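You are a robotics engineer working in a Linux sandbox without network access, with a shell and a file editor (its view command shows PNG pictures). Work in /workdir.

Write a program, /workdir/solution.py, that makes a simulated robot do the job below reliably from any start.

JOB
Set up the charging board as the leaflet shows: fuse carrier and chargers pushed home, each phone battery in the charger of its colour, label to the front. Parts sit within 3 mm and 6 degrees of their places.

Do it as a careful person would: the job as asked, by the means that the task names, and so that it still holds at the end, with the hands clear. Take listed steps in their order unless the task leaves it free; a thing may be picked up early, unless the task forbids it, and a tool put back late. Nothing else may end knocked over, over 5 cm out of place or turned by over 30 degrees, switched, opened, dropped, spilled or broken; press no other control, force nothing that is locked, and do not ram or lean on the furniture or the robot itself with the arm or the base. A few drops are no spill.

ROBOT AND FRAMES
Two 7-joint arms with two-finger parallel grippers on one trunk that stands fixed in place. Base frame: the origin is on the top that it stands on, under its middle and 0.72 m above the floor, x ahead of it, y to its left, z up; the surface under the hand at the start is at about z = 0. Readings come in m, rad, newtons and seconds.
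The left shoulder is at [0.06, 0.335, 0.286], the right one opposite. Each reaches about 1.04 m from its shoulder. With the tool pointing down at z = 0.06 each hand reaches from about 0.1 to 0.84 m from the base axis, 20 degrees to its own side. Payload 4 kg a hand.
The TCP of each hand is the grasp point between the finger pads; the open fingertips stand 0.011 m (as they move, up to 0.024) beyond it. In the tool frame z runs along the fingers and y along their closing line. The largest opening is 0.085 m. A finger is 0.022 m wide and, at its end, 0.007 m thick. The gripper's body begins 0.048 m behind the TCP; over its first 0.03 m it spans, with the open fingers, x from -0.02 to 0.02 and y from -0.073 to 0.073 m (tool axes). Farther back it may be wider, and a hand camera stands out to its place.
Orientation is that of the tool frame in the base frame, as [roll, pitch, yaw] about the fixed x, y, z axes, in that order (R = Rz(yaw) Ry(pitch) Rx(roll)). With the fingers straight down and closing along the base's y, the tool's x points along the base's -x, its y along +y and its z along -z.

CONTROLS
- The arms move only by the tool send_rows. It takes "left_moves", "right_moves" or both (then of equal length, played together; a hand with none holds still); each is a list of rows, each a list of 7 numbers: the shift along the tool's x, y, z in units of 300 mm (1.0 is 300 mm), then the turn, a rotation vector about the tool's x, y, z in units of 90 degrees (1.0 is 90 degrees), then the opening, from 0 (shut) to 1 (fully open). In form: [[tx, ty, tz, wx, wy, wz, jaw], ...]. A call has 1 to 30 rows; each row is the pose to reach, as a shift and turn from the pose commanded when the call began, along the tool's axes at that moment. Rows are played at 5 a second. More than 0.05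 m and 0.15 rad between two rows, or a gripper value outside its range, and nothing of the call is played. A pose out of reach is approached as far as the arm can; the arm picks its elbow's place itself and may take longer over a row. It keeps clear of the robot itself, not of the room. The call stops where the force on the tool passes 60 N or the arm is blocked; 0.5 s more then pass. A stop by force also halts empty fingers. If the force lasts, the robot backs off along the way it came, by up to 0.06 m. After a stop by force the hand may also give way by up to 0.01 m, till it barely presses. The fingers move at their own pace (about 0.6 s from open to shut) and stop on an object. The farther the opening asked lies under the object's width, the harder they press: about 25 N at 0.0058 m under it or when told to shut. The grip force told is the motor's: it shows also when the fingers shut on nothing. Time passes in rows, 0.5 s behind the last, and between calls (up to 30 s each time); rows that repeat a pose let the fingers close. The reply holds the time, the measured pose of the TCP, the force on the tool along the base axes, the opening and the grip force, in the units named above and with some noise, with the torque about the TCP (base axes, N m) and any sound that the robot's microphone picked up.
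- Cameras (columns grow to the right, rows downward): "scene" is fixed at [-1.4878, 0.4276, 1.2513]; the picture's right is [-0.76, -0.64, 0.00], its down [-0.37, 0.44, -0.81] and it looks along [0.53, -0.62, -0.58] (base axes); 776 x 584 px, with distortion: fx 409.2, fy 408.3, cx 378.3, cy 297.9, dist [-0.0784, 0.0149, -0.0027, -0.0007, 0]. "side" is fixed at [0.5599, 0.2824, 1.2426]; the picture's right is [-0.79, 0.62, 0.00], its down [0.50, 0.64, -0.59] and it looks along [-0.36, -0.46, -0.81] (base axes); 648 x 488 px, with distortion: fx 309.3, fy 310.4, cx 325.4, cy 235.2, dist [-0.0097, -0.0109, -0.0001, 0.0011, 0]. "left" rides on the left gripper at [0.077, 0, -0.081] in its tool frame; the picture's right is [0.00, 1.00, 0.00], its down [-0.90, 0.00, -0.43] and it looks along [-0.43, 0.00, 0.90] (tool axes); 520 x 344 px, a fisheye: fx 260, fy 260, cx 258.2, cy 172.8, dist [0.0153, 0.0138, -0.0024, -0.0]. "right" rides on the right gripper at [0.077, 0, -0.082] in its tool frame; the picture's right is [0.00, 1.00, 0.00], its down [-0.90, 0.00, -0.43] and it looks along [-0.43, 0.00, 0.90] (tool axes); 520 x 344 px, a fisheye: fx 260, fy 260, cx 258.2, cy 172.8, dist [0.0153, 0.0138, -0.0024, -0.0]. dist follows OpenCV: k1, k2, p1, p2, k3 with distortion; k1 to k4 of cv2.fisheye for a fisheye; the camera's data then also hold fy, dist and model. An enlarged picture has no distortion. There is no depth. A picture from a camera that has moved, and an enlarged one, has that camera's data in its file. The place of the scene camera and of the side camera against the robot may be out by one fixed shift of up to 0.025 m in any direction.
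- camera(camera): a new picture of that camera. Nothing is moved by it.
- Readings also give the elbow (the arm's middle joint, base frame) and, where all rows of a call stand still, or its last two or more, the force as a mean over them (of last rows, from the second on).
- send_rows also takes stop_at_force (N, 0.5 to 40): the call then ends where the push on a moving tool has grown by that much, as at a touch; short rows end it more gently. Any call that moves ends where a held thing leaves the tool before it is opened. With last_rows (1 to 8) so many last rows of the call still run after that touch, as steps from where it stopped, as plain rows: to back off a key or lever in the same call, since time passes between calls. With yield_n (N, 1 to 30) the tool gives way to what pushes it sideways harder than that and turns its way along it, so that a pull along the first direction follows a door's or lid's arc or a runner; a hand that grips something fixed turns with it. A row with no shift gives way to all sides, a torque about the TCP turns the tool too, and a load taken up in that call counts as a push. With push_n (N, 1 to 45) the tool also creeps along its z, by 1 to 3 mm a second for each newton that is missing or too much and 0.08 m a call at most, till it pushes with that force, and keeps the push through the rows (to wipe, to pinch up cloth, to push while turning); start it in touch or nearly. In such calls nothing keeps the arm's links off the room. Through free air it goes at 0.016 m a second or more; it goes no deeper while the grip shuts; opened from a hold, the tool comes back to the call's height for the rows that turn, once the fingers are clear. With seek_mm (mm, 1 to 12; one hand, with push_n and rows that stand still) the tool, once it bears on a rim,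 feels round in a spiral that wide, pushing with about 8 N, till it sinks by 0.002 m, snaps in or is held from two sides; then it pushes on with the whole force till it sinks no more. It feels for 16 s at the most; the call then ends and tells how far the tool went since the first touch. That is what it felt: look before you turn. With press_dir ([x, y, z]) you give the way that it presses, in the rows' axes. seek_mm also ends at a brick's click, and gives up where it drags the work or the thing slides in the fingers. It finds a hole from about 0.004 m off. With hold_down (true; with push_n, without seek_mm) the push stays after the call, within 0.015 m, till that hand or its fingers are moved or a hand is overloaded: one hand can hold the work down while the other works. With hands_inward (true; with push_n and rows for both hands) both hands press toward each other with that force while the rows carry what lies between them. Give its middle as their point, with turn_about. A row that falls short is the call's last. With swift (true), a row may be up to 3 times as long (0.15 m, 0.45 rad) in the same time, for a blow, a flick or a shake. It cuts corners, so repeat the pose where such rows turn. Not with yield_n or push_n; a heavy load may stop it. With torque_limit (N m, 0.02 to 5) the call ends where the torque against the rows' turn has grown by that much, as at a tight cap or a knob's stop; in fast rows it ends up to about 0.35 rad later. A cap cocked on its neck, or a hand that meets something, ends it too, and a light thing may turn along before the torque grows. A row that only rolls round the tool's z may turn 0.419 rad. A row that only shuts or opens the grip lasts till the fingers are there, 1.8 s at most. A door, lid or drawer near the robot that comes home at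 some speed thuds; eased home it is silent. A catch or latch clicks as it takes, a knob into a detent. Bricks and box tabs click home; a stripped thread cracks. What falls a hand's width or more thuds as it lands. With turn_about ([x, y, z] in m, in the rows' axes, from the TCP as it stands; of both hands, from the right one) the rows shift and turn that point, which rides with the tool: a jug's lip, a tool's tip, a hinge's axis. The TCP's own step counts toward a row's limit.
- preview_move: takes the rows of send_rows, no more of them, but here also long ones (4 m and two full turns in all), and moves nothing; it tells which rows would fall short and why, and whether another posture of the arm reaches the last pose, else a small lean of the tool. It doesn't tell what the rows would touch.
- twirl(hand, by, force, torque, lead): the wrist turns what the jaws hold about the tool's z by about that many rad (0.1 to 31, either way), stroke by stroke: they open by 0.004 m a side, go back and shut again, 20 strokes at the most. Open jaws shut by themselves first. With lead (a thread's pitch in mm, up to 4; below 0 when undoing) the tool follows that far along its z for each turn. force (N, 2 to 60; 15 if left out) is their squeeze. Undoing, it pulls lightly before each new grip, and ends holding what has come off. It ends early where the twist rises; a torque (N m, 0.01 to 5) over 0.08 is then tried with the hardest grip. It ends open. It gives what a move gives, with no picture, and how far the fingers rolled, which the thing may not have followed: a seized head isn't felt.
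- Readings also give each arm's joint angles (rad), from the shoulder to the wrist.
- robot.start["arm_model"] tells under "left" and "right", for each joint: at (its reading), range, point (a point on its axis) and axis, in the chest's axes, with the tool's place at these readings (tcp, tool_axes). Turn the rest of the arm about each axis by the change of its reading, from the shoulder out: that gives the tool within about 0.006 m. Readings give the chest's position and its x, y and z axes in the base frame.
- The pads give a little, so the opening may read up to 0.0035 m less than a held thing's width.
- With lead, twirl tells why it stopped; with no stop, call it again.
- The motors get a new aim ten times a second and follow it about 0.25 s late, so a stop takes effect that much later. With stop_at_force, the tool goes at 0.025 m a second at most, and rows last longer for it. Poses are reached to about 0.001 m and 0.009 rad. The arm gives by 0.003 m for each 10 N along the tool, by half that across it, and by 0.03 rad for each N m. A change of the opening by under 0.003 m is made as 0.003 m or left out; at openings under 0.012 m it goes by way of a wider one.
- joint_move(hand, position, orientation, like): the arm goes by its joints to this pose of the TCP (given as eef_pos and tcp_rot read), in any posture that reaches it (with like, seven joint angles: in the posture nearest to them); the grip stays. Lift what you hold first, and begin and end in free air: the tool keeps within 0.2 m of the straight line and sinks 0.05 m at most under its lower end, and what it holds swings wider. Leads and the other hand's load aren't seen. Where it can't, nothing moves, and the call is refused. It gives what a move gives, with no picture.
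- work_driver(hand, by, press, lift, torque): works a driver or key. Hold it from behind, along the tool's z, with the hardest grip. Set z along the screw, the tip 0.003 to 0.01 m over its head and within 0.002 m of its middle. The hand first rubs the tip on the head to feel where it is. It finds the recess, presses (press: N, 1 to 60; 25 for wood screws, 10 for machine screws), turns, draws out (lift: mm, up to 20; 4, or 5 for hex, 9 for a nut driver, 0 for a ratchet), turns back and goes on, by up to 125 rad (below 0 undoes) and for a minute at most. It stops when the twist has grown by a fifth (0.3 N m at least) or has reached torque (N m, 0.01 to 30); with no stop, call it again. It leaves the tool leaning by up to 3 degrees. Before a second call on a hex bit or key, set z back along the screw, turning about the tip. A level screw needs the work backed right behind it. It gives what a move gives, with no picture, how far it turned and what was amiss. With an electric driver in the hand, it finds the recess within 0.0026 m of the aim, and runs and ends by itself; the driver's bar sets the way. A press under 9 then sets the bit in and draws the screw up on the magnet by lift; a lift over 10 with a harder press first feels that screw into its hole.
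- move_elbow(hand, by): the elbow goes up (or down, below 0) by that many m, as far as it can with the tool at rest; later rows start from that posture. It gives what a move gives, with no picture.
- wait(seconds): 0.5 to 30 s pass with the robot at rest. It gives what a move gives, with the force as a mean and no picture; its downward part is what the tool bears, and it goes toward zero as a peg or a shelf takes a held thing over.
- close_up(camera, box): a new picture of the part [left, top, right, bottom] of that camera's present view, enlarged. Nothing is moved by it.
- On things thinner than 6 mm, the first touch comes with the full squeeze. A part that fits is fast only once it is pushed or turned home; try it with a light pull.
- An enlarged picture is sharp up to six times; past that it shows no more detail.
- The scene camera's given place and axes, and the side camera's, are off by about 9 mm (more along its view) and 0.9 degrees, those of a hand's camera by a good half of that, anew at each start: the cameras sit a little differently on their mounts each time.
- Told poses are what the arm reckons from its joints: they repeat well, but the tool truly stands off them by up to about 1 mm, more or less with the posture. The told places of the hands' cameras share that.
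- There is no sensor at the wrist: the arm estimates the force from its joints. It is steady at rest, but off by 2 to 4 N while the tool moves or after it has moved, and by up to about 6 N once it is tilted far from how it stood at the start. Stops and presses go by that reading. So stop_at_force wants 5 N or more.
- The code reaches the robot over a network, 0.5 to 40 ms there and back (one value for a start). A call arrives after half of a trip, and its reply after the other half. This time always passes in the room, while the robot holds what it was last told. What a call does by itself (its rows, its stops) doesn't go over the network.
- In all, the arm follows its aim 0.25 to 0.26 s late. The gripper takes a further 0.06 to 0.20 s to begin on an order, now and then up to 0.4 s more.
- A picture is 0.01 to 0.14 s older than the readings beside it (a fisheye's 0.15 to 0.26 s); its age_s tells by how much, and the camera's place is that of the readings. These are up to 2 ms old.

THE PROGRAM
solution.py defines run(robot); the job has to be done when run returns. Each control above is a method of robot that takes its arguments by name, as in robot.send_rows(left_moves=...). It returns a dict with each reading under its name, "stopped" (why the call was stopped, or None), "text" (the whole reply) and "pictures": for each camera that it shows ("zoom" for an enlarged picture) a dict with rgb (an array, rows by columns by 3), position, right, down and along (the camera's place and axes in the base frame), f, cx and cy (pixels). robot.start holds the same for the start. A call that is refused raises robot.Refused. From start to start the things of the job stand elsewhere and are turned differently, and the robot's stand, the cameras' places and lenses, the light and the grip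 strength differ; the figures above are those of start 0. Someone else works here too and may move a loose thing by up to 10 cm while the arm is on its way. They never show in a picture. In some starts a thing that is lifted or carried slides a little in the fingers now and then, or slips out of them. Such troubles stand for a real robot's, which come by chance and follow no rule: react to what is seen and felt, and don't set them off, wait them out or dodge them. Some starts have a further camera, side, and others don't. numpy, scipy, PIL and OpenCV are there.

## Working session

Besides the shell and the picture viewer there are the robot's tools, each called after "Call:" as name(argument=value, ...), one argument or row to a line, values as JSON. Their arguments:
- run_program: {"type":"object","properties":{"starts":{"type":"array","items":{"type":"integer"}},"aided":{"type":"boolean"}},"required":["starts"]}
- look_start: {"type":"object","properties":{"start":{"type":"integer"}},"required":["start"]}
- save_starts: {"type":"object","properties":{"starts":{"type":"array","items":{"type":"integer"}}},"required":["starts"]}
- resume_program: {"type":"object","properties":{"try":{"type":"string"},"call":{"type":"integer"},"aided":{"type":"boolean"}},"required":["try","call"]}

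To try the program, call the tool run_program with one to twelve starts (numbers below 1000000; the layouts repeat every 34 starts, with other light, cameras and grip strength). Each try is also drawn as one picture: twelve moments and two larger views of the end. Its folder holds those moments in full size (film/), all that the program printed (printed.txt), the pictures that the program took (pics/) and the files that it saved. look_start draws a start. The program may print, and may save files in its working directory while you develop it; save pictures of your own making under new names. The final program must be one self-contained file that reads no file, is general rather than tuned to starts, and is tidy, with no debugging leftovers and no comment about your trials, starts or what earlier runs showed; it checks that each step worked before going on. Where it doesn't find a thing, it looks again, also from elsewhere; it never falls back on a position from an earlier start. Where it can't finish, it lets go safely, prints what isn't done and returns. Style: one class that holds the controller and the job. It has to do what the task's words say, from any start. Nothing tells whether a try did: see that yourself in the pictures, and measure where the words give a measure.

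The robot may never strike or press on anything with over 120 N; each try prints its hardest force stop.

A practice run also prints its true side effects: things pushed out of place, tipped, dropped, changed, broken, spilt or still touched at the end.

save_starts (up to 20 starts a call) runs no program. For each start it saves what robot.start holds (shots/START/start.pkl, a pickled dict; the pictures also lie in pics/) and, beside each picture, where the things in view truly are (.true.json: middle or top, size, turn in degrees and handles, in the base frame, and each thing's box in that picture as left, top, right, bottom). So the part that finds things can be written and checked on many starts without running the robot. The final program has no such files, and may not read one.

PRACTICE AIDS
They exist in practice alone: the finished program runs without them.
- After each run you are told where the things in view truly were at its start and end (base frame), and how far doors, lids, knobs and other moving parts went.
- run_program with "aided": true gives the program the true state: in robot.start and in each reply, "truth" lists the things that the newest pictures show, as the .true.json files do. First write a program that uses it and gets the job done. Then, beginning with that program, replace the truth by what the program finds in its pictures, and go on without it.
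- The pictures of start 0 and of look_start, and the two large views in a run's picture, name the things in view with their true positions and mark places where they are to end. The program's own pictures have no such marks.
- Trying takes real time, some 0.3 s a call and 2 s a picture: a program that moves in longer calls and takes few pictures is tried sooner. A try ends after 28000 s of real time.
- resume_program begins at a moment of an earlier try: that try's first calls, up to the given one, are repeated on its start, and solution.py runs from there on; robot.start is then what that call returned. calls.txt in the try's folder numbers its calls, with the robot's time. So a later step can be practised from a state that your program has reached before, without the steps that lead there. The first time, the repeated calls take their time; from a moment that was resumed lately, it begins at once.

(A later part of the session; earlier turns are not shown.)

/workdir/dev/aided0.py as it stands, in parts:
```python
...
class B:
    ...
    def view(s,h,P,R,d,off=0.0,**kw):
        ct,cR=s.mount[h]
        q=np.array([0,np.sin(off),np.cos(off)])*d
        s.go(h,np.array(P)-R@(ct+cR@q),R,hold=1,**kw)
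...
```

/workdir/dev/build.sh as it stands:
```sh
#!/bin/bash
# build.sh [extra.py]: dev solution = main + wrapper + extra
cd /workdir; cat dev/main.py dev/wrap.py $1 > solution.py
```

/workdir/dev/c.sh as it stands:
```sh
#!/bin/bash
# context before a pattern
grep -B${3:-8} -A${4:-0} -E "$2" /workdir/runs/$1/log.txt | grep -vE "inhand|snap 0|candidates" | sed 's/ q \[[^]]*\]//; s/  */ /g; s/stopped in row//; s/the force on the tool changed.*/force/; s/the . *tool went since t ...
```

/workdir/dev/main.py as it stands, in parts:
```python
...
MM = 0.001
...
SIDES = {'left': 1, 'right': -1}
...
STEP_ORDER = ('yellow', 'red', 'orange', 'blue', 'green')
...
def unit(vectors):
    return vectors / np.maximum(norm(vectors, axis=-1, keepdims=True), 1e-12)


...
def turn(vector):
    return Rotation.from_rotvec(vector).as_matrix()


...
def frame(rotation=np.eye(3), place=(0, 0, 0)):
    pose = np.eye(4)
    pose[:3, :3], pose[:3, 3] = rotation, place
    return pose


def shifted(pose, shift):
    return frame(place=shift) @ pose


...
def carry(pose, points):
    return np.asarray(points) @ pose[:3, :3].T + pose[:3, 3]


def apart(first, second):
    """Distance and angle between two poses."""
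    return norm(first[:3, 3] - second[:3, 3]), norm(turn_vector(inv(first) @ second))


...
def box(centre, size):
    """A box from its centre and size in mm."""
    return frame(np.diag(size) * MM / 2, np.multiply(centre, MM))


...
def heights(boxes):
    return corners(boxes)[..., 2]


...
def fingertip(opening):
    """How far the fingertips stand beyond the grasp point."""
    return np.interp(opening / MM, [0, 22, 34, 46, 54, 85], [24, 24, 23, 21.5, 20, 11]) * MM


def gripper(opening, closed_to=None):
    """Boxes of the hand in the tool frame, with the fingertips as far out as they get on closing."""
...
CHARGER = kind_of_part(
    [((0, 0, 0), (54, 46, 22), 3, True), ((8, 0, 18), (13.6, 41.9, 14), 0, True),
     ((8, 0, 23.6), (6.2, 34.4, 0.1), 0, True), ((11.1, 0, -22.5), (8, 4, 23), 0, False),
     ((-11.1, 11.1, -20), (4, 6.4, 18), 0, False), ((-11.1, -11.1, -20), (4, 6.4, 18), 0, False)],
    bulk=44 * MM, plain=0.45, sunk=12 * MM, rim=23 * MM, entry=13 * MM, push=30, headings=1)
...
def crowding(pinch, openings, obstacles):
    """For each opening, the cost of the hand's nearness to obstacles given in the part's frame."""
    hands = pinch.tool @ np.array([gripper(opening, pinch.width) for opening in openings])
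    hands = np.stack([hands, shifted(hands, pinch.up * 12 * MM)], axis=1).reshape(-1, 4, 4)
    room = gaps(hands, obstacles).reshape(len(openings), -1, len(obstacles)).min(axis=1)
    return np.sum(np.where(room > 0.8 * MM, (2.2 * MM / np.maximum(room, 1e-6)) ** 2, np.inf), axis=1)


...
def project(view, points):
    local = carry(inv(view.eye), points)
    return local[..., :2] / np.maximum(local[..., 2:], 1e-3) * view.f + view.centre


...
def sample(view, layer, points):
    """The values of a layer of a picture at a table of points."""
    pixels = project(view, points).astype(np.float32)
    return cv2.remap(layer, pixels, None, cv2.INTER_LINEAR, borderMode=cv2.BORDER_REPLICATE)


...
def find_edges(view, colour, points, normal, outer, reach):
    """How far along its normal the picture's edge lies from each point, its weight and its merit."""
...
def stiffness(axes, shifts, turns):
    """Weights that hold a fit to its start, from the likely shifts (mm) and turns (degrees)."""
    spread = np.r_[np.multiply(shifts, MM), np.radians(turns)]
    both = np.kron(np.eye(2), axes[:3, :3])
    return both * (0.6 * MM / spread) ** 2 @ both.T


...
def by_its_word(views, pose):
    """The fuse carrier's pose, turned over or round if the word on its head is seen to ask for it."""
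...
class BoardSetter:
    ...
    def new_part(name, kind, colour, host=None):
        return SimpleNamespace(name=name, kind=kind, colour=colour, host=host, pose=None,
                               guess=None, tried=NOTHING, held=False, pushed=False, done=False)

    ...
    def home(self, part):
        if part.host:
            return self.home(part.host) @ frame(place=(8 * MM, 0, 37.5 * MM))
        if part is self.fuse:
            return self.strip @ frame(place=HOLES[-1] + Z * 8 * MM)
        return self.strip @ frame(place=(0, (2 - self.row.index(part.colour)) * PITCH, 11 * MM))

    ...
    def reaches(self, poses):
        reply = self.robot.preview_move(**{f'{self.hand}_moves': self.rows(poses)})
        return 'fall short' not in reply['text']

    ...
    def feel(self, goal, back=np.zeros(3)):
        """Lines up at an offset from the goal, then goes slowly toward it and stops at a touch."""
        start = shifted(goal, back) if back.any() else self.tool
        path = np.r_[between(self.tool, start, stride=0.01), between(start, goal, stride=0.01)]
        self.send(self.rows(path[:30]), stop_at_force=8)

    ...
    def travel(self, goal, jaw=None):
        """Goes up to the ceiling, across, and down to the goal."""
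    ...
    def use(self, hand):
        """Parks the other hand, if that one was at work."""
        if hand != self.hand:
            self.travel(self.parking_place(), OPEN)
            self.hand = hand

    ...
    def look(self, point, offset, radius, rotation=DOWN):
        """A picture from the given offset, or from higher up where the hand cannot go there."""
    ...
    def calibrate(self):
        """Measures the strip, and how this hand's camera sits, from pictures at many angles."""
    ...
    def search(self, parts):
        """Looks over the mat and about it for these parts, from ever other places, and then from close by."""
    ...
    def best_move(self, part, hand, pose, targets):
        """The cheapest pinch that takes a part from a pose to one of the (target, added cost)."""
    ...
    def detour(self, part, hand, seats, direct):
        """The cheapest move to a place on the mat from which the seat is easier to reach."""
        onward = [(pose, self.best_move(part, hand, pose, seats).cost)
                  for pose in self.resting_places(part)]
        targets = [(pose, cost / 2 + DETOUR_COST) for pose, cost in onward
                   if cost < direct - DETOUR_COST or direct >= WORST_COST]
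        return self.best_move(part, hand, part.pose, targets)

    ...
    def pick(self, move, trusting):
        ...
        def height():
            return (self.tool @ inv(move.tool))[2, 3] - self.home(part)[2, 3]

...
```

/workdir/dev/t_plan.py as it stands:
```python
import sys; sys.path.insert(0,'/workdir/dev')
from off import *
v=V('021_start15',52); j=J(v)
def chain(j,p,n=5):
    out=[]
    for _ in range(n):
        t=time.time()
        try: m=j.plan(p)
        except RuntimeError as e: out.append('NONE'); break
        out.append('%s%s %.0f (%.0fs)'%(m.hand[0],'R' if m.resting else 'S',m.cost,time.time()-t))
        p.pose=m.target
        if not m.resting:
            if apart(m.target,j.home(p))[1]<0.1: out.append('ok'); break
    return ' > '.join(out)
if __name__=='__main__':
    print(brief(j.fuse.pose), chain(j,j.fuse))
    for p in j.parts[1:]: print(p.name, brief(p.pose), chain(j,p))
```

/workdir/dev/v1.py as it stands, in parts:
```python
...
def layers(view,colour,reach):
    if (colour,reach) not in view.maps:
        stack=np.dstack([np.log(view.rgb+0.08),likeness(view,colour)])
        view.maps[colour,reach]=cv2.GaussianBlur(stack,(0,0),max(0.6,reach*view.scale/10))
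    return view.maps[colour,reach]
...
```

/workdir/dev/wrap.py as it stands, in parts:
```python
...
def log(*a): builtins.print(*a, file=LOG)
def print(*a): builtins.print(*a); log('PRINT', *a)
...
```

Call:
run_program(
  starts=[38,44,46,48,50,52],
  aided=true,
)

```text
start 38: the program ran to its end; ended at 744 s after 665 calls; force stops 0; side effects: none; picture: runs/029_start38/film.png
truly, at the start (base frame, m): red phone battery middle [0.322, -0.351, 0.039], turned -90.0 degrees; yellow phone battery middle [0.322, -0.195, 0.039], turned -90.0 degrees; green phone battery middle [0.322, -0.403, 0.039], turned -90.0 degrees; blue phone battery middle [0.322, -0.247, 0.039], turned -90.0 degrees; orange phone battery middle [0.322, -0.299, 0.039], turned -90.0 degrees; fuse carrier middle [0.457, -0.378, 0.02], turned -152.0 degrees; red charger middle [0.322, 0.195, 0.044], turned -90.0 degrees; yellow charger middle [0.322, 0.055, 0.044], turned -90.0 degrees; green charger middle [0.322, 0.335, 0.044], turned -90.0 degrees; blue charger middle [0.322, 0.125, 0.044], turned -90.0 degrees; orange charger middle [0.322, 0.265, 0.044], turned -90.0 degrees; charging strip middle [0.458, -0.03, 0.037], turned -90.0 degrees; grey work mat middle [0.38, -0.03, 0.019], turned -90.0 degrees; charging leaflet middle [0.675, -0.03, 0.133], turned -90.0 degrees; glue tube middle [0.63, 0.25, 0.042], turned -90.0 degrees
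truly, at the end (base frame, m): red phone battery middle [0.468, 0.122, 0.111], turned -90.0 degrees; yellow phone battery middle [0.468, 0.055, 0.111], turned -90.0 degrees; green phone battery middle [0.468, -0.011, 0.111], turned -90.0 degrees; blue phone battery middle [0.468, -0.077, 0.111], turned -90.0 degrees; orange phone battery middle [0.468, -0.143, 0.111], turned -90.0 degrees; fuse carrier middle [0.46, -0.197, 0.061], turned -90.0 degrees; red charger middle [0.46, 0.121, 0.069], turned -90.0 degrees; yellow charger middle [0.46, 0.055, 0.069], turned -90.0 degrees; green charger middle [0.46, -0.011, 0.069], turned -90.0 degrees; blue charger middle [0.46, -0.077, 0.069], turned -90.0 degrees; orange charger middle [0.46, -0.143, 0.069], turned -90.0 degrees; blue cloth middle [0.273, 0.469, 0.021], its own corners [[0.346, 0.557, 0.001], [0.238, 0.537, 0.001], [0.216, 0.378, 0.001], [0.391, 0.474, 0.015]], 22% lying open; paste jar middle [0.63, 0.34, 0.036], turned -90.0 degrees; glue tube middle [0.63, 0.25, 0.042], turned -90.0 degrees; service tray middle [0.62, 0.56, 0.015], turned -90.0 degrees; contact spray can middle [0.735, 0.363, 0.062], turned -90.0 degrees
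The charging board is set up.

start 44: the program ran to its end; ended at 808 s after 705 calls; force stops 0; side effects: none; picture: runs/029_start44/film.png
truly, at the start (base frame, m): red phone battery middle [0.322, -0.351, 0.039], turned -90.0 degrees; yellow phone battery middle [0.322, -0.195, 0.039], turned -90.0 degrees; green phone battery middle [0.322, -0.403, 0.039], turned -90.0 degrees; blue phone battery middle [0.322, -0.247, 0.039], turned -90.0 degrees; orange phone battery middle [0.322, -0.299, 0.039], turned -90.0 degrees; fuse carrier middle [0.409, -0.363, 0.02], turned 48.0 degrees; red charger middle [0.322, 0.195, 0.044], turned -90.0 degrees; yellow charger middle [0.322, 0.055, 0.044], turned -90.0 degrees; green charger middle [0.322, 0.335, 0.044], turned -90.0 degrees; blue charger middle [0.322, 0.125, 0.044], turned -90.0 degrees; orange charger middle [0.322, 0.265, 0.044], turned -90.0 degrees; charging strip middle [0.458, -0.03, 0.037], turned -90.0 degrees; glue tube middle [0.63, 0.25, 0.042], turned -90.0 degrees; grey work mat middle [0.38, -0.03, 0.019], turned -90.0 degrees; charging leaflet middle [0.669, -0.054, 0.133], turned -89.0 degrees; paste jar middle [0.63, 0.34, 0.036], turned -90.0 degrees
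truly, at the end (base frame, m): red phone battery middle [0.468, 0.122, 0.111], turned -90.0 degrees; yellow phone battery middle [0.468, 0.054, 0.111], turned -90.0 degrees; green phone battery middle [0.468, -0.01, 0.111], turned -90.0 degrees; blue phone battery middle [0.468, -0.076, 0.111], turned -90.0 degrees; orange phone battery middle [0.468, -0.142, 0.111], turned -90.0 degrees; fuse carrier middle [0.46, -0.196, 0.061], turned -90.0 degrees; red charger middle [0.46, 0.122, 0.069], turned -90.0 degrees; yellow charger middle [0.46, 0.055, 0.069], turned -90.0 degrees; green charger middle [0.46, -0.01, 0.069], turned -90.0 degrees; blue charger middle [0.46, -0.076, 0.069], turned -90.0 degrees; orange charger middle [0.46, -0.142, 0.069], turned -90.0 degrees; blue cloth middle [0.273, 0.469, 0.021], its own corners [[0.346, 0.557, 0.001], [0.238, 0.537, 0.001], [0.216, 0.378, 0.001], [0.391, 0.474, 0.015]], 22% lying open; paste jar middle [0.63, 0.34, 0.036], turned -90.0 degrees; glue tube middle [0.63, 0.25, 0.042], turned -90.0 degrees; service tray middle [0.62, 0.56, 0.015], turned -90.0 degrees; contact spray can middle [0.735, 0.363, 0.062], turned -90.0 degrees
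yellow charger: it slipped out of the fingers; looking again
The charging board is set up.

start 46: the program ran to its end; ended at 773 s after 688 calls; force stops 0; side effects: none; picture: runs/029_start46/film.png
truly, at the start (base frame, m): red phone battery middle [0.322, -0.351, 0.039], turned -90.0 degrees; yellow phone battery middle [0.322, -0.195, 0.039], turned -90.0 degrees; green phone battery middle [0.322, -0.403, 0.039], turned -90.0 degrees; blue phone battery middle [0.322, -0.247, 0.039], turned -90.0 degrees; orange phone battery middle [0.322, -0.299, 0.039], turned -90.0 degrees; fuse carrier middle [0.425, -0.377, 0.02], turned 81.0 degrees; red charger middle [0.322, 0.195, 0.044], turned -90.0 degrees; yellow charger middle [0.322, 0.055, 0.044], turned -90.0 degrees; green charger middle [0.322, 0.335, 0.044], turned -90.0 degrees; blue charger middle [0.322, 0.125, 0.044], turned -90.0 degrees; orange charger middle [0.322, 0.265, 0.044], turned -90.0 degrees; charging strip middle [0.458, -0.03, 0.037], turned -90.0 degrees; grey work mat middle [0.38, -0.03, 0.019], turned -90.0 degrees; charging leaflet middle [0.675, -0.03, 0.133], turned -90.0 degrees; glue tube middle [0.63, 0.25, 0.042], turned -90.0 degrees
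truly, at the end (base frame, m): red phone battery middle [0.468, 0.122, 0.111], turned -90.0 degrees; yellow phone battery middle [0.468, 0.055, 0.111], turned -90.0 degrees; green phone battery middle [0.468, -0.01, 0.111], turned -90.0 degrees; blue phone battery middle [0.468, -0.077, 0.111], turned -90.0 degrees; orange phone battery middle [0.468, -0.143, 0.111], turned -90.0 degrees; fuse carrier middle [0.46, -0.196, 0.061], turned -90.0 degrees; red charger middle [0.46, 0.122, 0.069], turned -90.0 degrees; yellow charger middle [0.46, 0.056, 0.069], turned -90.0 degrees; green charger middle [0.46, -0.01, 0.069], turned -90.0 degrees; blue charger middle [0.46, -0.076, 0.069], turned -90.0 degrees; orange charger middle [0.46, -0.142, 0.069], turned -90.0 degrees; blue cloth middle [0.273, 0.469, 0.021], its own corners [[0.346, 0.557, 0.001], [0.238, 0.537, 0.001], [0.216, 0.378, 0.001], [0.391, 0.474, 0.015]], 22% lying open; paste jar middle [0.63, 0.34, 0.036], turned -90.0 degrees; glue tube middle [0.63, 0.25, 0.042], turned -90.0 degrees; service tray middle [0.62, 0.56, 0.015], turned -90.0 degrees; contact spray can middle [0.735, 0.363, 0.062], turned -90.0 degrees
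The charging board is set up.

start 48: the program ran to its end; ended at 754 s after 686 calls; force stops 0; side effects: none; picture: runs/029_start48/film.png
truly, at the start (base frame, m): red phone battery middle [0.322, -0.351, 0.039], turned -90.0 degrees; yellow phone battery middle [0.322, -0.195, 0.039], turned -90.0 degrees; green phone battery middle [0.322, -0.403, 0.039], turned -90.0 degrees; blue phone battery middle [0.322, -0.247, 0.039], turned -90.0 degrees; orange phone battery middle [0.322, -0.299, 0.039], turned -90.0 degrees; fuse carrier middle [0.433, -0.347, 0.02], turned -89.0 degrees; red charger middle [0.322, 0.195, 0.044], turned -90.0 degrees; yellow charger middle [0.322, 0.055, 0.044], turned -90.0 degrees; green charger middle [0.322, 0.335, 0.044], turned -90.0 degrees; blue charger middle [0.322, 0.125, 0.044], turned -90.0 degrees; orange charger middle [0.322, 0.265, 0.044], turned -90.0 degrees; charging strip middle [0.458, -0.03, 0.037], turned -90.0 degrees; grey work mat middle [0.38, -0.03, 0.019], turned -90.0 degrees; glue tube middle [0.63, 0.25, 0.042], turned -90.0 degrees; charging leaflet middle [0.675, -0.03, 0.133], turned -90.0 degrees; paste jar middle [0.63, 0.34, 0.036], turned -90.0 degrees
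truly, at the end (base frame, m): red phone battery middle [0.467, 0.122, 0.111], turned -90.0 degrees; yellow phone battery middle [0.467, 0.056, 0.111], turned -90.0 degrees; green phone battery middle [0.468, -0.01, 0.111], turned -90.0 degrees; blue phone battery middle [0.468, -0.077, 0.111], turned -90.0 degrees; orange phone battery middle [0.468, -0.142, 0.111], turned -91.0 degrees; fuse carrier middle [0.46, -0.196, 0.061], turned -90.0 degrees; red charger middle [0.46, 0.122, 0.069], turned -90.0 degrees; yellow charger middle [0.46, 0.056, 0.069], turned -90.0 degrees; green charger middle [0.46, -0.01, 0.069], turned -90.0 degrees; blue charger middle [0.46, -0.076, 0.069], turned -90.0 degrees; orange charger middle [0.46, -0.142, 0.069], turned -90.0 degrees; blue cloth middle [0.273, 0.469, 0.021], its own corners [[0.346, 0.557, 0.001], [0.238, 0.537, 0.001], [0.216, 0.378, 0.001], [0.391, 0.474, 0.015]], 22% lying open; paste jar middle [0.63, 0.34, 0.036], turned -90.0 degrees; glue tube middle [0.63, 0.25, 0.042], turned -90.0 degrees; service tray middle [0.62, 0.56, 0.015], turned -90.0 degrees; contact spray can middle [0.735, 0.363, 0.062], turned -90.0 degrees
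The charging board is set up.

start 50: the program ran to its end; ended at 765 s after 681 calls; force stops 0; side effects: none; picture: runs/029_start50/film.png
truly, at the start (base frame, m): red phone battery middle [0.322, -0.351, 0.039], turned -90.0 degrees; yellow phone battery middle [0.322, -0.195, 0.039], turned -90.0 degrees; green phone battery middle [0.322, -0.403, 0.039], turned -90.0 degrees; blue phone battery middle [0.322, -0.247, 0.039], turned -90.0 degrees; orange phone battery middle [0.322, -0.299, 0.039], turned -90.0 degrees; fuse carrier middle [0.466, -0.36, 0.02], turned -87.0 degrees; red charger middle [0.322, 0.195, 0.044], turned -90.0 degrees; yellow charger middle [0.322, 0.055, 0.044], turned -90.0 degrees; green charger middle [0.322, 0.335, 0.044], turned -90.0 degrees; blue charger middle [0.322, 0.125, 0.044], turned -90.0 degrees; orange charger middle [0.322, 0.265, 0.044], turned -90.0 degrees; charging strip middle [0.458, -0.03, 0.037], turned -90.0 degrees; grey work mat middle [0.38, -0.03, 0.019], turned -90.0 degrees; glue tube middle [0.63, 0.25, 0.042], turned -90.0 degrees; charging leaflet middle [0.675, -0.03, 0.133], turned -90.0 degrees; paste jar middle [0.63, 0.34, 0.036], turned -90.0 degrees
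truly, at the end (base frame, m): red phone battery middle [0.468, 0.122, 0.111], turned -90.0 degrees; yellow phone battery middle [0.468, 0.056, 0.111], turned -90.0 degrees; green phone battery middle [0.468, -0.01, 0.111], turned -90.0 degrees; blue phone battery middle [0.468, -0.077, 0.111], turned -90.0 degrees; orange phone battery middle [0.468, -0.142, 0.111], turned -90.0 degrees; fuse carrier middle [0.46, -0.196, 0.061], turned -90.0 degrees; red charger middle [0.46, 0.122, 0.069], turned -90.0 degrees; yellow charger middle [0.46, 0.056, 0.069], turned -90.0 degrees; green charger middle [0.46, -0.01, 0.069], turned -90.0 degrees; blue charger middle [0.46, -0.076, 0.069], turned -90.0 degrees; orange charger middle [0.46, -0.142, 0.069], turned -90.0 degrees; blue cloth middle [0.273, 0.469, 0.021], its own corners [[0.346, 0.557, 0.001], [0.238, 0.537, 0.001], [0.216, 0.378, 0.001], [0.391, 0.474, 0.015]], 22% lying open; paste jar middle [0.63, 0.34, 0.036], turned -90.0 degrees; glue tube middle [0.63, 0.25, 0.042], turned -90.0 degrees; service tray middle [0.62, 0.56, 0.015], turned -90.0 degrees; contact spray can middle [0.735, 0.363, 0.062], turned -90.0 degrees
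The charging board is set up.

start 52: the program ran to its end; ended at 750 s after 668 calls; force stops 0; side effects: none; picture: runs/029_start52/film.png
truly, at the start (base frame, m): red phone battery middle [0.322, -0.351, 0.039], turned -90.0 degrees; yellow phone battery middle [0.322, -0.195, 0.039], turned -90.0 degrees; green phone battery middle [0.322, -0.403, 0.039], turned -90.0 degrees; blue phone battery middle [0.322, -0.247, 0.039], turned -90.0 degrees; orange phone battery middle [0.322, -0.299, 0.039], turned -90.0 degrees; fuse carrier middle [0.466, -0.36, 0.02], turned 92.0 degrees; red charger middle [0.322, 0.195, 0.044], turned -90.0 degrees; yellow charger middle [0.322, 0.055, 0.044], turned -90.0 degrees; green charger middle [0.322, 0.335, 0.044], turned -90.0 degrees; blue charger middle [0.322, 0.125, 0.044], turned -90.0 degrees; orange charger middle [0.322, 0.265, 0.044], turned -90.0 degrees; charging strip middle [0.458, -0.03, 0.037], turned -90.0 degrees; grey work mat middle [0.38, -0.03, 0.019], turned -90.0 degrees; charging leaflet middle [0.674, -0.032, 0.133], turned -89.0 degrees; glue tube middle [0.63, 0.25, 0.042], turned -90.0 degrees
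truly, at the end (base frame, m): red phone battery middle [0.469, 0.122, 0.111], turned -90.0 degrees; yellow phone battery middle [0.468, 0.056, 0.111], turned -90.0 degrees; green phone battery middle [0.468, -0.01, 0.111], turned -90.0 degrees; blue phone battery middle [0.468, -0.076, 0.111], turned -90.0 degrees; orange phone battery middle [0.469, -0.142, 0.111], turned -90.0 degrees; fuse carrier middle [0.46, -0.197, 0.061], turned -90.0 degrees; red charger middle [0.46, 0.121, 0.069], turned -90.0 degrees; yellow charger middle [0.46, 0.055, 0.069], turned -90.0 degrees; green charger middle [0.46, -0.011, 0.069], turned -90.0 degrees; blue charger middle [0.46, -0.077, 0.069], turned -90.0 degrees; orange charger middle [0.46, -0.143, 0.069], turned -90.0 degrees; blue cloth middle [0.273, 0.469, 0.021], its own corners [[0.346, 0.557, 0.001], [0.238, 0.537, 0.001], [0.216, 0.378, 0.001], [0.391, 0.474, 0.015]], 22% lying open; paste jar middle [0.63, 0.34, 0.036], turned -90.0 degrees; glue tube middle [0.63, 0.25, 0.042], turned -90.0 degrees; service tray middle [0.62, 0.56, 0.015], turned -90.0 degrees; contact spray can middle [0.735, 0.363, 0.062], turned -90.0 degrees
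The charging board is set up.
```

```bash
cd /workdir && for d in runs/029*; do echo $d; awk '/note_stands/{f=1} f' $d/log.txt | grep -E "JM|PREVIEW|gauge|press|search" | sed 's/ F \[[^]]*\]//; s/  */ /g' | cut -c1-130; done; dev/c.sh 029_start44 'slipped' 2 0 140 | head -4; awk 'length>104{print FILENAME": "FNR": "length}' dev/main.py | tr '\n' ' '; awk 'length>100' dev/main.py | wc -l; python3 -m pyflakes dev/main.py 2>&1 | head
```

```text
runs/029_start38
runs/029_start44
 gauge_grip 0.0s [ 0.3 0. 19.9][180. 0. 180.]
runs/029_start46
 gauge_grip 0.0s [19.7 0. 14.6][180. 60. 0.]
 gauge_grip 0.0s [ 0.1 0. 28.5][180. 0. 0.]
runs/029_start48
 gauge_grip 0.0s [-0.1 0. 19.1][180. 0. 180.]
 gauge_grip 0.0s [ 0. 0. 20.9][180. 0. 180.]
runs/029_start50
 gauge_grip 0.0s [ 0.1 0. 20.5][180. 0. 180.]
runs/029_start52
 gauge_grip 0.0s [19.6 0. 15.3][180. 60. 0.]
 gauge_grip 0.0s [ 0.5 0. 20.9][180. 0. 180.]
 pick 0.1s [-0.1 0. 18.4][180. 0. 180.]
 .305 342.4 3 l [322.3 56. 154.7] F [0.1, 1.5, -2.2] w28.8 el0.64 [' 3 (left hand): the held thing left the tool; the commanded pose is now 
 insert FAILED RuntimeError('it slipped out of the fingers')
PRINT yellow charger: it slipped out of the fingers; looking again
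dev/main.py: 490: 105 dev/main.py: 516: 107 dev/main.py: 517: 110 dev/main.py: 604: 107 dev/main.py: 669: 112 dev/main.py: 929: 109 dev/main.py: 934: 110 dev/main.py: 936: 110 dev/main.py: 939: 106 dev/main.py: 1001: 107 dev/main.py: 1039: 106 dev/main.py: 1089: 109 49
python3.13: No module named pyflakes
```

```bash
cd /workdir && awk 'length>100{print FNR": "$0}' dev/main.py
```

```text
178:     """The full turn, if any, that the tool must add for the wrist to go from one angle to another."""
205:     """Boxes of the hand in the tool frame, with the fingertips as far out as they get on closing."""
235:     points, along, first, second, radius, owner = np.split(np.array(edges), [3, 6, 9, 12, 13], axis=1)
284:                     tool=frame(rotation, tip - along * fingertip(2 * thick)), up=up, width=2 * thick,
294:     return np.sum(np.where(room > 0.8 * MM, (2.2 * MM / np.maximum(room, 1e-6)) ** 2, np.inf), axis=1)
384:     """Holes of the strip and their pixels, all off their expected places by about the same shift."""
399:     """The camera's error on its mount and the strip's pose that explain the holes in all pictures."""
407:         terms = [step[:6] / np.repeat([0.02, 0.04], 3), (sways / np.repeat([0.0008, 0.003], 3)).ravel()]
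410:             terms.append((project(view, carry(board, holes)) - spots).ravel() / view.scale / (0.1 * MM))
417:         step = least_squares(misses, np.r_[step, np.zeros(6)], loss='soft_l1', x_scale=MM, ftol=1e-3).x
427:     return next((tuple((a + b) / 2) for a, b in product(first, second) if norm(a - b) < 2 * MM), None)
431:     """The colours of the evenly spaced chargers in the leaflet's drawing, left to right, or None."""
453:     """Points on the edges of a part that a picture shows, their normals, and which bound its colour."""
474:     """How far along its normal the picture's edge lies from each point, its weight and its merit."""
477:         view.layers[colour, reach] = cv2.GaussianBlur(stack, (0, 0), max(0.6, reach * view.scale / 10))
482:     contrast, like = norm(change[..., :3], axis=2), np.pad(profile[..., 3], ((0, 0), (2, 2)), 'edge')
490:     fraction = np.clip((after - before) / np.maximum(4 * peak - 2 * before - 2 * after, 1e-6), -0.7, 0.7)
516:                 table.append(np.c_[normal, np.cross(points - pose[:3, 3], normal), np.where(outer, 1, 0.5),
517:                                    np.transpose(find_edges(view, part.colour, points, normal, outer, reach))])
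524:             trusted = slopes.T * share * weight / (1 + ((offset - slopes @ step) / (0.2 * reach)) ** 2)
525:             step = np.linalg.solve(trusted @ slopes + damping + hold, trusted @ offset - hold @ drift)
552:     """Tries a part's model about a place, lying and turned every way. Gives a score and the pose."""
582:     """Places in an area where the pictures agree on a patch of the part's colour, the best first."""
594:         total, count = total + np.sqrt(sample(view, patch, grid).clip(0)).ravel() * seen, count + seen
603:     """The fuse carrier's pose, turned over or round if the word on its head is seen to ask for it."""
604:     word = cv2.putText(np.zeros((70, 200), np.uint8), 'FUSE', (8, 56), cv2.FONT_HERSHEY_SIMPLEX, 2, 255, 8)
606:     word = cv2.resize(word[top:top + high, left:left + wide], (62, 18), interpolation=cv2.INTER_AREA)
614:                     for view in views if unit(carry(inv(pose), view.eye[:3, 3]))[2] > 0.4), default=0)
639:         self.chargers = [self.new_part(f'{colour} charger', CHARGER, colour) for colour in STEP_ORDER]
666:         """Boxes of all that is known to be on the table. The ground may be brushed, so it lies low."""
669:             boxes += [frame(turn(Z * k * np.pi / 4), [*self.tube, self.floor]) @ box((0, 0, 9), (14.8, 6.2, 18))
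833:         picture = self.robot.close_up(camera=self.hand, box=part.ravel().tolist())['pictures']['zoom']
876:                 views.append(self.look(carry(strip, Y * side * along), offset, distance / 2, rotation))
929:             if not (other is part or other.done or other.pose is None) and apart(other.pose, pose)[0] < 0.06:
934:         """Looks over the mat and about it for these parts, from ever other places, and then from close by."""
936:         for x, aside, angle, farthest in ((0.36, 0, 0, 0.38), (0.48, 0, 0.4, 0.52), (0.28, 0.06, -0.4, 0.52)):
939:                 views += [self.look(np.array([x, y * SIDES[hand], self.floor]), (-0.12, aside, 0.29), 0.2)
1001:         leaflet = self.strip @ frame(turn(Y * 0.62), (0.11, 0, -0.06)) @ box((50, 0, 165), (100, 900, 330))
1025:                 total = cost + crowded[index] + crowding(from_above, openings, obstacles[1 + goal]) / 2
1027:                     best = SimpleNamespace(**{**vars(pinch), 'cost': total.min()}, hand=hand, part=part,
1028:                                            opening=openings[total.argmin()], target=targets[goal][0])
1034:         spots = [np.array([x, y, self.floor]) for x in np.arange(-0.17, -0.11, 0.02) + self.strip[0, 3]
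1039:         return [shifted(pose, Z * (self.floor - heights(pose @ part.kind.solid).min())) for pose in poses]
1056:             moves.append(self.detour(part, hand, seats, min(moves[0].cost, moves[1].cost)) if resting
1073:         depth = heights(part.pose @ part.kind.solid).max() - heights(goal @ gripper(move.width)).min()
1089:         move.origin, move.width, part.held, part.pushed, self.load = part.pose, self.width, True, False, move
1115:         """Corrects the strip's place by its holes or a seated charger. Tells whether they were seen."""
1135:         """Lowers the load into its seat as far as it goes freely, and pushes it if held from above."""
1186:         """Puts a load back where it was taken, or lowers it where it is, and lifts the hand clear."""
```

```bash
cd /workdir && cat > dev/miss.py <<'EOF'
import glob,re,sys,numpy as np
np.set_printoptions(precision=1,suppress=True)
A=lambda s:np.array(s.split(),float)
for d in sorted(sum((glob.glob(f'/workdir/runs/{g}/log.txt') for g in sys.argv[1:]),[])):
    L=[l.strip() for l in open(d)]; name=None
    for i,l in enumerate(L):
        if l.startswith('plan') and 'cost' in l: name=' '.join(l.split()[2:4]); hand=re.search('left|right',l)[0][0]; first=True
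        if l.startswith('check_grip') and first:
            first=False
            m=re.search(r'grip \[(.*?)\]\[(.*?)\] c\[(.*?)\] TRUE \[(.*?)\] yaw (\S+) tilt (\S+)',l)
            k=next(k for k in range(i,len(L)) if L[k].startswith('check_seat')); home=A(re.search(r'home \[(.*?)\]',L[k])[1])
            mv=L[k+1]; z=A(re.search(r'\[(.*?)\]',mv)[1]); F=re.search(r'F \[(.*?)\]',mv)[1]
            if any(x.startswith('gauge') for x in L[k:k+6]):
                print(d[-19:-8],name[:11],hand,'lean',A(m[2])[1:],'grip err',A(m[3])-A(m[4]),'tilt',m[6],'home',home[:2],'h %.1f'%(z[2]-A(m[1])[2]-home[2]),'F',F)
EOF
python3 dev/miss.py '027*' '028*' '029*'
```

```text
027_start34 fuse carrie r lean [  0. 180.] grip err [ 0.1  0.1 -0.9] tilt 3 home [ 460.3 -195.9] h 15.2 F -3.0, 0.9, 2.8
027_start34 yellow phon r lean [  0. 180.] grip err [-0.2  0.2  0.6] tilt 0 home [468.   55.7] h 12.6 F -3.0, -0.7, 1.6
027_start42 fuse carrie r lean [  0. 180.] grip err [ 0.7  0.4 -1.9] tilt 1 home [ 460.6 -195.8] h 13.0 F 0.5, 0.3, 0.1
028_start35 red phone r lean [  0. -90.] grip err [ 0.9 -0.3 -0.8] tilt 0 home [469.  122.2] h 9.9 F -0.6, 0.1, 0.3
028_start45 fuse carrie r lean [-45. 180.] grip err [-1.1 -0.2 -0.6] tilt 2 home [ 460.2 -197.5] h 15.7 F 1.0, -0.2, -2.0
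028_start47 red phone r lean [  0. -90.] grip err [ 0.1 -1.1 -0.1] tilt 0 home [468.  121.5] h 12.3 F -1.7, -3.7, 4.5
028_start49 fuse carrie r lean [0. 0.] grip err [-1.2 -0.2 -1.2] tilt 4 home [ 460.2 -196.7] h 14.8 F 1.1, -1.5, 1.8
029_start44 yellow phon r lean [  0. 180.] grip err [-1.2  0.5  0.7] tilt 0 home [466.8  56.7] h 11.5 F 1.3, -0.2, 0.6
029_start46 fuse carrie r lean [60.  0.] grip err [ 0.3  0.1 -1.4] tilt 1 home [ 461.3 -196.1] h 15.3 F 0.9, -2.0, 1.8
029_start46 fuse carrie r lean [0. 0.] grip err [-0.2 -0.2  8.4] tilt 2 home [ 460.7 -195.6] h 24.1 F -0.7, 0.4, 1.5
029_start48 fuse carrie r lean [  0. 180.] grip err [ 0.1 -0.5 -0.9] tilt 1 home [ 460.5 -195.7] h 14.3 F -1.2, -2.2, 1.2
029_start48 yellow phon r lean [  0. 180.] grip err [ 0.   0.4 -0.2] tilt 0 home [468.1  56.1] h 11.7 F -1.3, 2.6, -0.1
029_start50 yellow phon r lean [  0. 180.] grip err [ 0.2  0.4 -0.1] tilt 0 home [468.4  55.6] h 11.9 F -1.8, 0.4, 3.1
029_start52 fuse carrie r lean [60.  0.] grip err [ 0.   0.1 -1.2] tilt 1 home [ 460.8 -195.6] h 15.2 F -0.2, 1.5, 3.5
029_start52 orange phon r lean [  0. 180.] grip err [ 0.   0.5 -0.5] tilt 0 home [ 468.5 -141.9] h 12.1 F -2.5, -0.1, 1.3
```

```bash
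cd /workdir && cp dev/main.py dev/main_v4.py && dev/e <<'EOF'
rep("""            if misses and height() > part.kind.entry:
""","""            in_funnel = height() < part.kind.rim - MM
            if height() > part.kind.entry and (in_funnel or misses):
""")
rep("The full turn, if any, that the tool must add for the wrist to go from one angle to another.","The full turn, if any, that the tool must add for the wrist to go from first to last.")
rep("Boxes of the hand in the tool frame, with the fingertips as far out as they get on closing.","Boxes of the hand in the tool frame, with the fingertips as far out as closing takes them.")
rep("""    points, along, first, second, radius, owner = np.split(np.array(edges), [3, 6, 9, 12, 13], axis=1)
""","""    points, along, first, second, radius, owner = np.hsplit(np.array(edges), [3, 6, 9, 12, 13])
""")
rep("""                    tool=frame(rotation, tip - along * fingertip(2 * thick)), up=up, width=2 * thick,
                    cost=(250""","""                    tool=frame(rotation, tip - along * fingertip(2 * thick)), up=up,
                    width=2 * thick, cost=(250""")
rep("""    return np.sum(np.where(room > 0.8 * MM, (2.2 * MM / np.maximum(room, 1e-6)) ** 2, np.inf), axis=1)
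""","""    return np.where(room > 0.8 * MM, (2.2 * MM / np.maximum(room, 1e-6)) ** 2, np.inf).sum(axis=1)
""")
rep("""    flat = (np.reshape(pixels, (-1, 2)) - view.centre) / view.f
    rays = np.c_[flat, np.ones(len(flat))] @""","""    slopes = (np.reshape(pixels, (-1, 2)) - view.centre) / view.f
    rays = np.c_[slopes, np.ones(len(slopes))] @""")
rep("Holes of the strip and their pixels, all off their expected places by about the same shift.","Holes of the strip and their pixels, all off their expected places by about one shift.")
rep("The camera's error on its mount and the strip's pose that explain the holes in all pictures.","The camera's error on its mount and the strip's pose that explain the holes as seen.")
rep("""        terms = [step[:6] / np.repeat([0.02, 0.04], 3), (sways / np.repeat([0.0008, 0.003], 3)).ravel()]
""","""        terms = [step[:6] / np.repeat([0.02, 0.04], 3), sways / np.repeat([0.0008, 0.003], 3)]
""")
rep("""            terms.append((project(view, carry(board, holes)) - spots).ravel() / view.scale / (0.1 * MM))
        return np.concatenate(terms)
""","""            terms.append((project(view, carry(board, holes)) - spots) / view.scale / (0.1 * MM))
        return np.concatenate(terms, axis=None)
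""")
rep("""        step = least_squares(misses, np.r_[step, np.zeros(6)], loss='soft_l1', x_scale=MM, ftol=1e-3).x
""","""        step = np.r_[step, np.zeros(6)]
        step = least_squares(misses, step, loss='soft_l1', x_scale=MM, ftol=1e-3).x
""")
rep("""    return next((tuple((a + b) / 2) for a, b in product(first, second) if norm(a - b) < 2 * MM), None)
""","""    agreed = (tuple((a + b) / 2) for a, b in product(first, second) if norm(a - b) < 2 * MM)
    return next(agreed, None)
""")
rep("The colours of the evenly spaced chargers in the leaflet's drawing, left to right, or None.","The colours of the row of chargers in the leaflet's drawing, left to right, or None.")
rep("Points on the edges of a part that a picture shows, their normals, and which bound its colour.","Points in sight on the edges of a part, their normals, and which bound its colour.")
rep("How far along its normal the picture's edge lies from each point, its weight and its merit.","How far along its normal the picture's edge lies from each point, its weight and merit.")
rep("""        view.layers[colour, reach] = cv2.GaussianBlur(stack, (0, 0), max(0.6, reach * view.scale / 10))
""","""        blur = max(0.6, reach * view.scale / 10)
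        view.layers[colour, reach] = cv2.GaussianBlur(stack, (0, 0), blur)
""")
rep("""    contrast, like = norm(change[..., :3], axis=2), np.pad(profile[..., 3], ((0, 0), (2, 2)), 'edge')
""","""    contrast = norm(change[..., :3], axis=2)
    like = np.pad(profile[..., 3], ((0, 0), (2, 2)), 'edge')
""")
rep("""    fraction = np.clip((after - before) / np.maximum(4 * peak - 2 * before - 2 * after, 1e-6), -0.7, 0.7)
""","""    curve = np.maximum(4 * peak - 2 * before - 2 * after, 1e-6)
    fraction = np.clip((after - before) / curve, -0.7, 0.7)
""")
cut("FREE, ON_FLOOR =","    pose, damping = start",'''# A fit is free, or keeps a part flat on the floor. Its rounds look for edges within ever shorter
# reaches (mm). A search goes in stages, and each keeps so many of its best fits for the next.
FREE, ON_FLOOR = np.zeros((6, 6)), stiffness(np.eye(4), (20, 20, 0.05), (0.1, 0.1, 60))
FINE = (4, 4, 2, 2, 1.2, 1.2)
STAGES = ((20, (16, 8, 4)), (6, FINE[:4]), (1, FINE))


def refine(part, views, start, reaches, others, hold):
    """Moves a part's model onto the edges within these reaches. Gives a score and the pose."""
''')
rep("""                table.append(np.c_[normal, np.cross(points - pose[:3, 3], normal), np.where(outer, 1, 0.5),
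                                   np.transpose(find_edges(view, part.colour, points, normal, outer, reach))])
""","""                edges = find_edges(view, part.colour, points, normal, outer, reach)
                levers = np.cross(points - pose[:3, 3], normal)
                table.append(np.c_[normal, levers, np.where(outer, 1, 0.5), np.transpose(edges)])
""")
rep("""            trusted = slopes.T * share * weight / (1 + ((offset - slopes @ step) / (0.2 * reach)) ** 2)
            step = np.linalg.solve(trusted @ slopes + damping + hold, trusted @ offset - hold @ drift)
""","""            doubt = 1 + ((offset - slopes @ step) / (0.2 * reach)) ** 2
            trusted = slopes.T * share * weight / doubt
            step = solve(trusted @ slopes + damping + hold, trusted @ offset - hold @ drift)
""")
rep("import inv, norm","import inv, norm, solve")
rep("Tries a part's model about a place, lying and turned every way. Gives a score and the pose.","Tries a part's model about a place, lying every way. Gives a score and the pose.")
rep("Places in an area where the pictures agree on a patch of the part's colour, the best first.","Places in an area where the pictures agree on a patch of the part's colour, best first.")
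rep("""        total, count = total + np.sqrt(sample(view, patch, grid).clip(0)).ravel() * seen, count + seen
""","""        total += np.sqrt(sample(view, patch, grid).clip(0)).ravel() * seen
        count += seen
""")
cut("def by_its_word(","    down, right = np.mgrid",'''def by_its_word(views, pose):
    """The fuse carrier's pose, turned over or round where the word on its head asks for it."""
    word = np.zeros((70, 200), np.uint8)
    cv2.putText(word, 'FUSE', (8, 56), cv2.FONT_HERSHEY_SIMPLEX, 2, 255, 8)
    left, top, wide, high = cv2.boundingRect(word)
    word = cv2.resize(word[top:top + high, left:left + wide], (62, 18), None, 0, 0, cv2.INTER_AREA)
    word = cv2.GaussianBlur(word.astype(np.float32), (0, 0), 1)
''')
cut("        return max((cv2.matchTemplate","    best = max((pose @ frame(turn(axis",'''        faces = [sample(view, view.rgb.mean(axis=2), carry(pose, face)) for view in views
                 if unit(carry(inv(pose), view.eye[:3, 3]))[2] > 0.4]
        return max((cv2.matchTemplate(seen, word, cv2.TM_CCOEFF_NORMED).max() for seen in faces),
                   default=0)

''')
rep("""        self.chargers = [self.new_part(f'{colour} charger', CHARGER, colour) for colour in STEP_ORDER]
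""","""        self.chargers = [self.new_part(f'{colour} charger', CHARGER, colour)
                         for colour in STEP_ORDER]
""")
rep("Boxes of all that is known to be on the table. The ground may be brushed, so it lies low.","Boxes of all that is known on the table. The ground may be brushed, so it lies low.")
rep("""            boxes += [frame(turn(Z * k * np.pi / 4), [*self.tube, self.floor]) @ box((0, 0, 9), (14.8, 6.2, 18))
                      for k in range(4)]
""","""            boxes += [frame(turn(Z * k * np.pi / 4), [*self.tube, self.floor])
                      @ box((0, 0, 9), (14.8, 6.2, 18)) for k in range(4)]
""")
rep("""        part = np.clip([middle - half, middle + half], 0, np.subtract(camera.size, 1))
        picture = self.robot.close_up(camera=self.hand, box=part.ravel().tolist())['pictures']['zoom']
""","""        window = np.clip([middle - half, middle + half], 0, np.subtract(camera.size, 1)).ravel()
        picture = self.robot.close_up(camera=self.hand, box=window.tolist())['pictures']['zoom']
""")
rep("""                views.append(self.look(carry(strip, Y * side * along), offset, distance / 2, rotation))
""","""                point = carry(strip, Y * side * along)
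                views.append(self.look(point, offset, distance / 2, rotation))
""")
rep("""            if not (other is part or other.done or other.pose is None) and apart(other.pose, pose)[0] < 0.06:
""","""            loose = not (other is part or other.done or other.pose is None)
            if loose and apart(other.pose, pose)[0] < 0.06:
""")
cut("    def search(self, parts):","            parts = [part for part in parts if not any(",'''    def search(self, parts):
        """Looks over the mat for these parts, from ever other places, and then from close by."""
        views, rounds = [], ((0.36, 0, 0, 0.38), (0.48, 0, 0.4, 0.52), (0.28, 0.06, -0.4, 0.52))
        for x, aside, angle, farthest in rounds:
            for hand in sorted(SIDES, key=lambda hand: hand != self.hand):
                self.use(hand)
                views += [self.look(np.array([x, y, self.floor]), (-0.12, aside, 0.29), 0.2)
                          for y in SIDES[hand] * np.arange(farthest, 0, -0.14)]
            area = np.arange(0.14, 0.6, 0.005), np.arange(-farthest - 0.1, farthest + 0.1, 0.005)
''')
rep("""        leaflet = self.strip @ frame(turn(Y * 0.62), (0.11, 0, -0.06)) @ box((50, 0, 165), (100, 900, 330))
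""","""        leaflet = (self.strip @ frame(turn(Y * 0.62), (0.11, 0, -0.06))
                   @ box((50, 0, 165), (100, 900, 330)))
""")
cut("                total = cost + crowded[index] + crowding","        return best\n",'''                total = (cost + crowded[index]
                         + crowding(from_above, openings, obstacles[1 + goal]) / 2)
                if total.min() < best.cost:
                    best = SimpleNamespace(
                        tool=pinch.tool, up=pinch.up, width=pinch.width, cost=total.min(),
                        opening=openings[total.argmin()], hand=hand, part=part, target=target)
''')
rep("""                from_above = SimpleNamespace(**{**vars(pinch), 'up': targets[goal][0][2, :3]})
""","""                target, _ = targets[goal]
                from_above = SimpleNamespace(tool=pinch.tool, up=target[2, :3], width=pinch.width)
""")
rep("""        spots = [np.array([x, y, self.floor]) for x in np.arange(-0.17, -0.11, 0.02) + self.strip[0, 3]
                 for y in np.arange(-0.14, 0.14, 0.02)]
""","""        spots = [np.array([self.strip[0, 3] + x, y, self.floor])
                 for x in np.arange(-0.17, -0.11, 0.02) for y in np.arange(-0.14, 0.14, 0.02)]
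""")
rep("""        return [shifted(pose, Z * (self.floor - heights(pose @ part.kind.solid).min())) for pose in poses]
""","""        return [shifted(pose, Z * (self.floor - heights(pose @ part.kind.solid).min()))
                for pose in poses]
""")
rep("""            moves.append(self.detour(part, hand, seats, min(moves[0].cost, moves[1].cost)) if resting
                         else self.best_move(part, hand, part.pose, seats))
""","""            if resting:
                moves.append(self.detour(part, hand, seats, min(moves[0].cost, moves[1].cost)))
            else:
                moves.append(self.best_move(part, hand, part.pose, seats))
""")
rep("""        depth = heights(part.pose @ part.kind.solid).max() - heights(goal @ gripper(move.width)).min()
        self.travel(shifted(goal, up * (depth + 15 * MM)), move.opening)
""","""        top, tips = heights(part.pose @ part.kind.solid), heights(goal @ gripper(move.width))
        back = up * (top.max() - tips.min() + 15 * MM)
        self.travel(shifted(goal, back), move.opening)
""")
rep("self.feel(goal, up * (depth + 15 * MM))","self.feel(goal, back)")
rep("""        move.origin, move.width, part.held, part.pushed, self.load = part.pose, self.width, True, False, move
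""","""        move.origin, move.width = part.pose, self.width
        part.held, part.pushed, self.load = True, False, move
""")
rep("Corrects the strip's place by its holes or a seated charger. Tells whether they were seen.","Corrects the strip's place by its holes or a seated charger, and tells if it could.")
rep("Lowers the load into its seat as far as it goes freely, and pushes it if held from above.","Lowers the load into its seat as far as it goes, and pushes it if held from above.")
rep("Puts a load back where it was taken, or lowers it where it is, and lifts the hand clear.","Puts a load back where it was taken, or else down where it is, and lifts the hand.")
rep("""    def pick(self, move, trusting):
""","""    def pick(self, move, trusting):
        \"\"\"Takes a part after a last look. Trusting, it goes on even if that look is unclear.\"\"\"
""")
rep("""    def calibrate(self):
        \"\"\"Measures the strip, and how this hand's camera sits, from pictures at many angles.\"\"\"
""","""    def calibrate(self):
        \"\"\"Measures the strip, and how this hand's camera sits, from pictures at many angles.\"\"\"
""")
EOF
awk 'length>100{print FNR": "$0}' dev/main.py; python3 dev/t_plan.py | head -3
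python3 - <<'EOF'
import ast,re
s=open('/workdir/dev/main.py').read(); t=ast.parse(s)
names=[n.name for n in ast.walk(t) if isinstance(n,ast.FunctionDef)]+[x.id for n in t.body if isinstance(n,ast.Assign) for tg in n.targets for x in ast.walk(tg) if isinstance(x,ast.Name)]
print([n for n in names if len(re.findall(r'\b'+n+r'\b',s))<2])
EOF
```

```text
[ 421.  -368.2   19.7][ -1.9 -87.8 -36.2] rR 20 (14s) > rS 18 (0s) > rS 6 (1s) > ok
yellow charger [309.9  33.5  47.5][   0.1    0.2 -124.9] lS 3 (0s) > ok
red charger [322.1 194.9  47.9][0.  0.5 0.1] lS 3 (1s) > ok
['__init__']
```

```bash
cd /workdir && echo "CONFIG['setup'] = lambda job: random_drops(job)" > /tmp/x.py; cat dev/inj.py /tmp/x.py > /tmp/extra.py; dev/build.sh /tmp/extra.py
```

```text
(no output)
```

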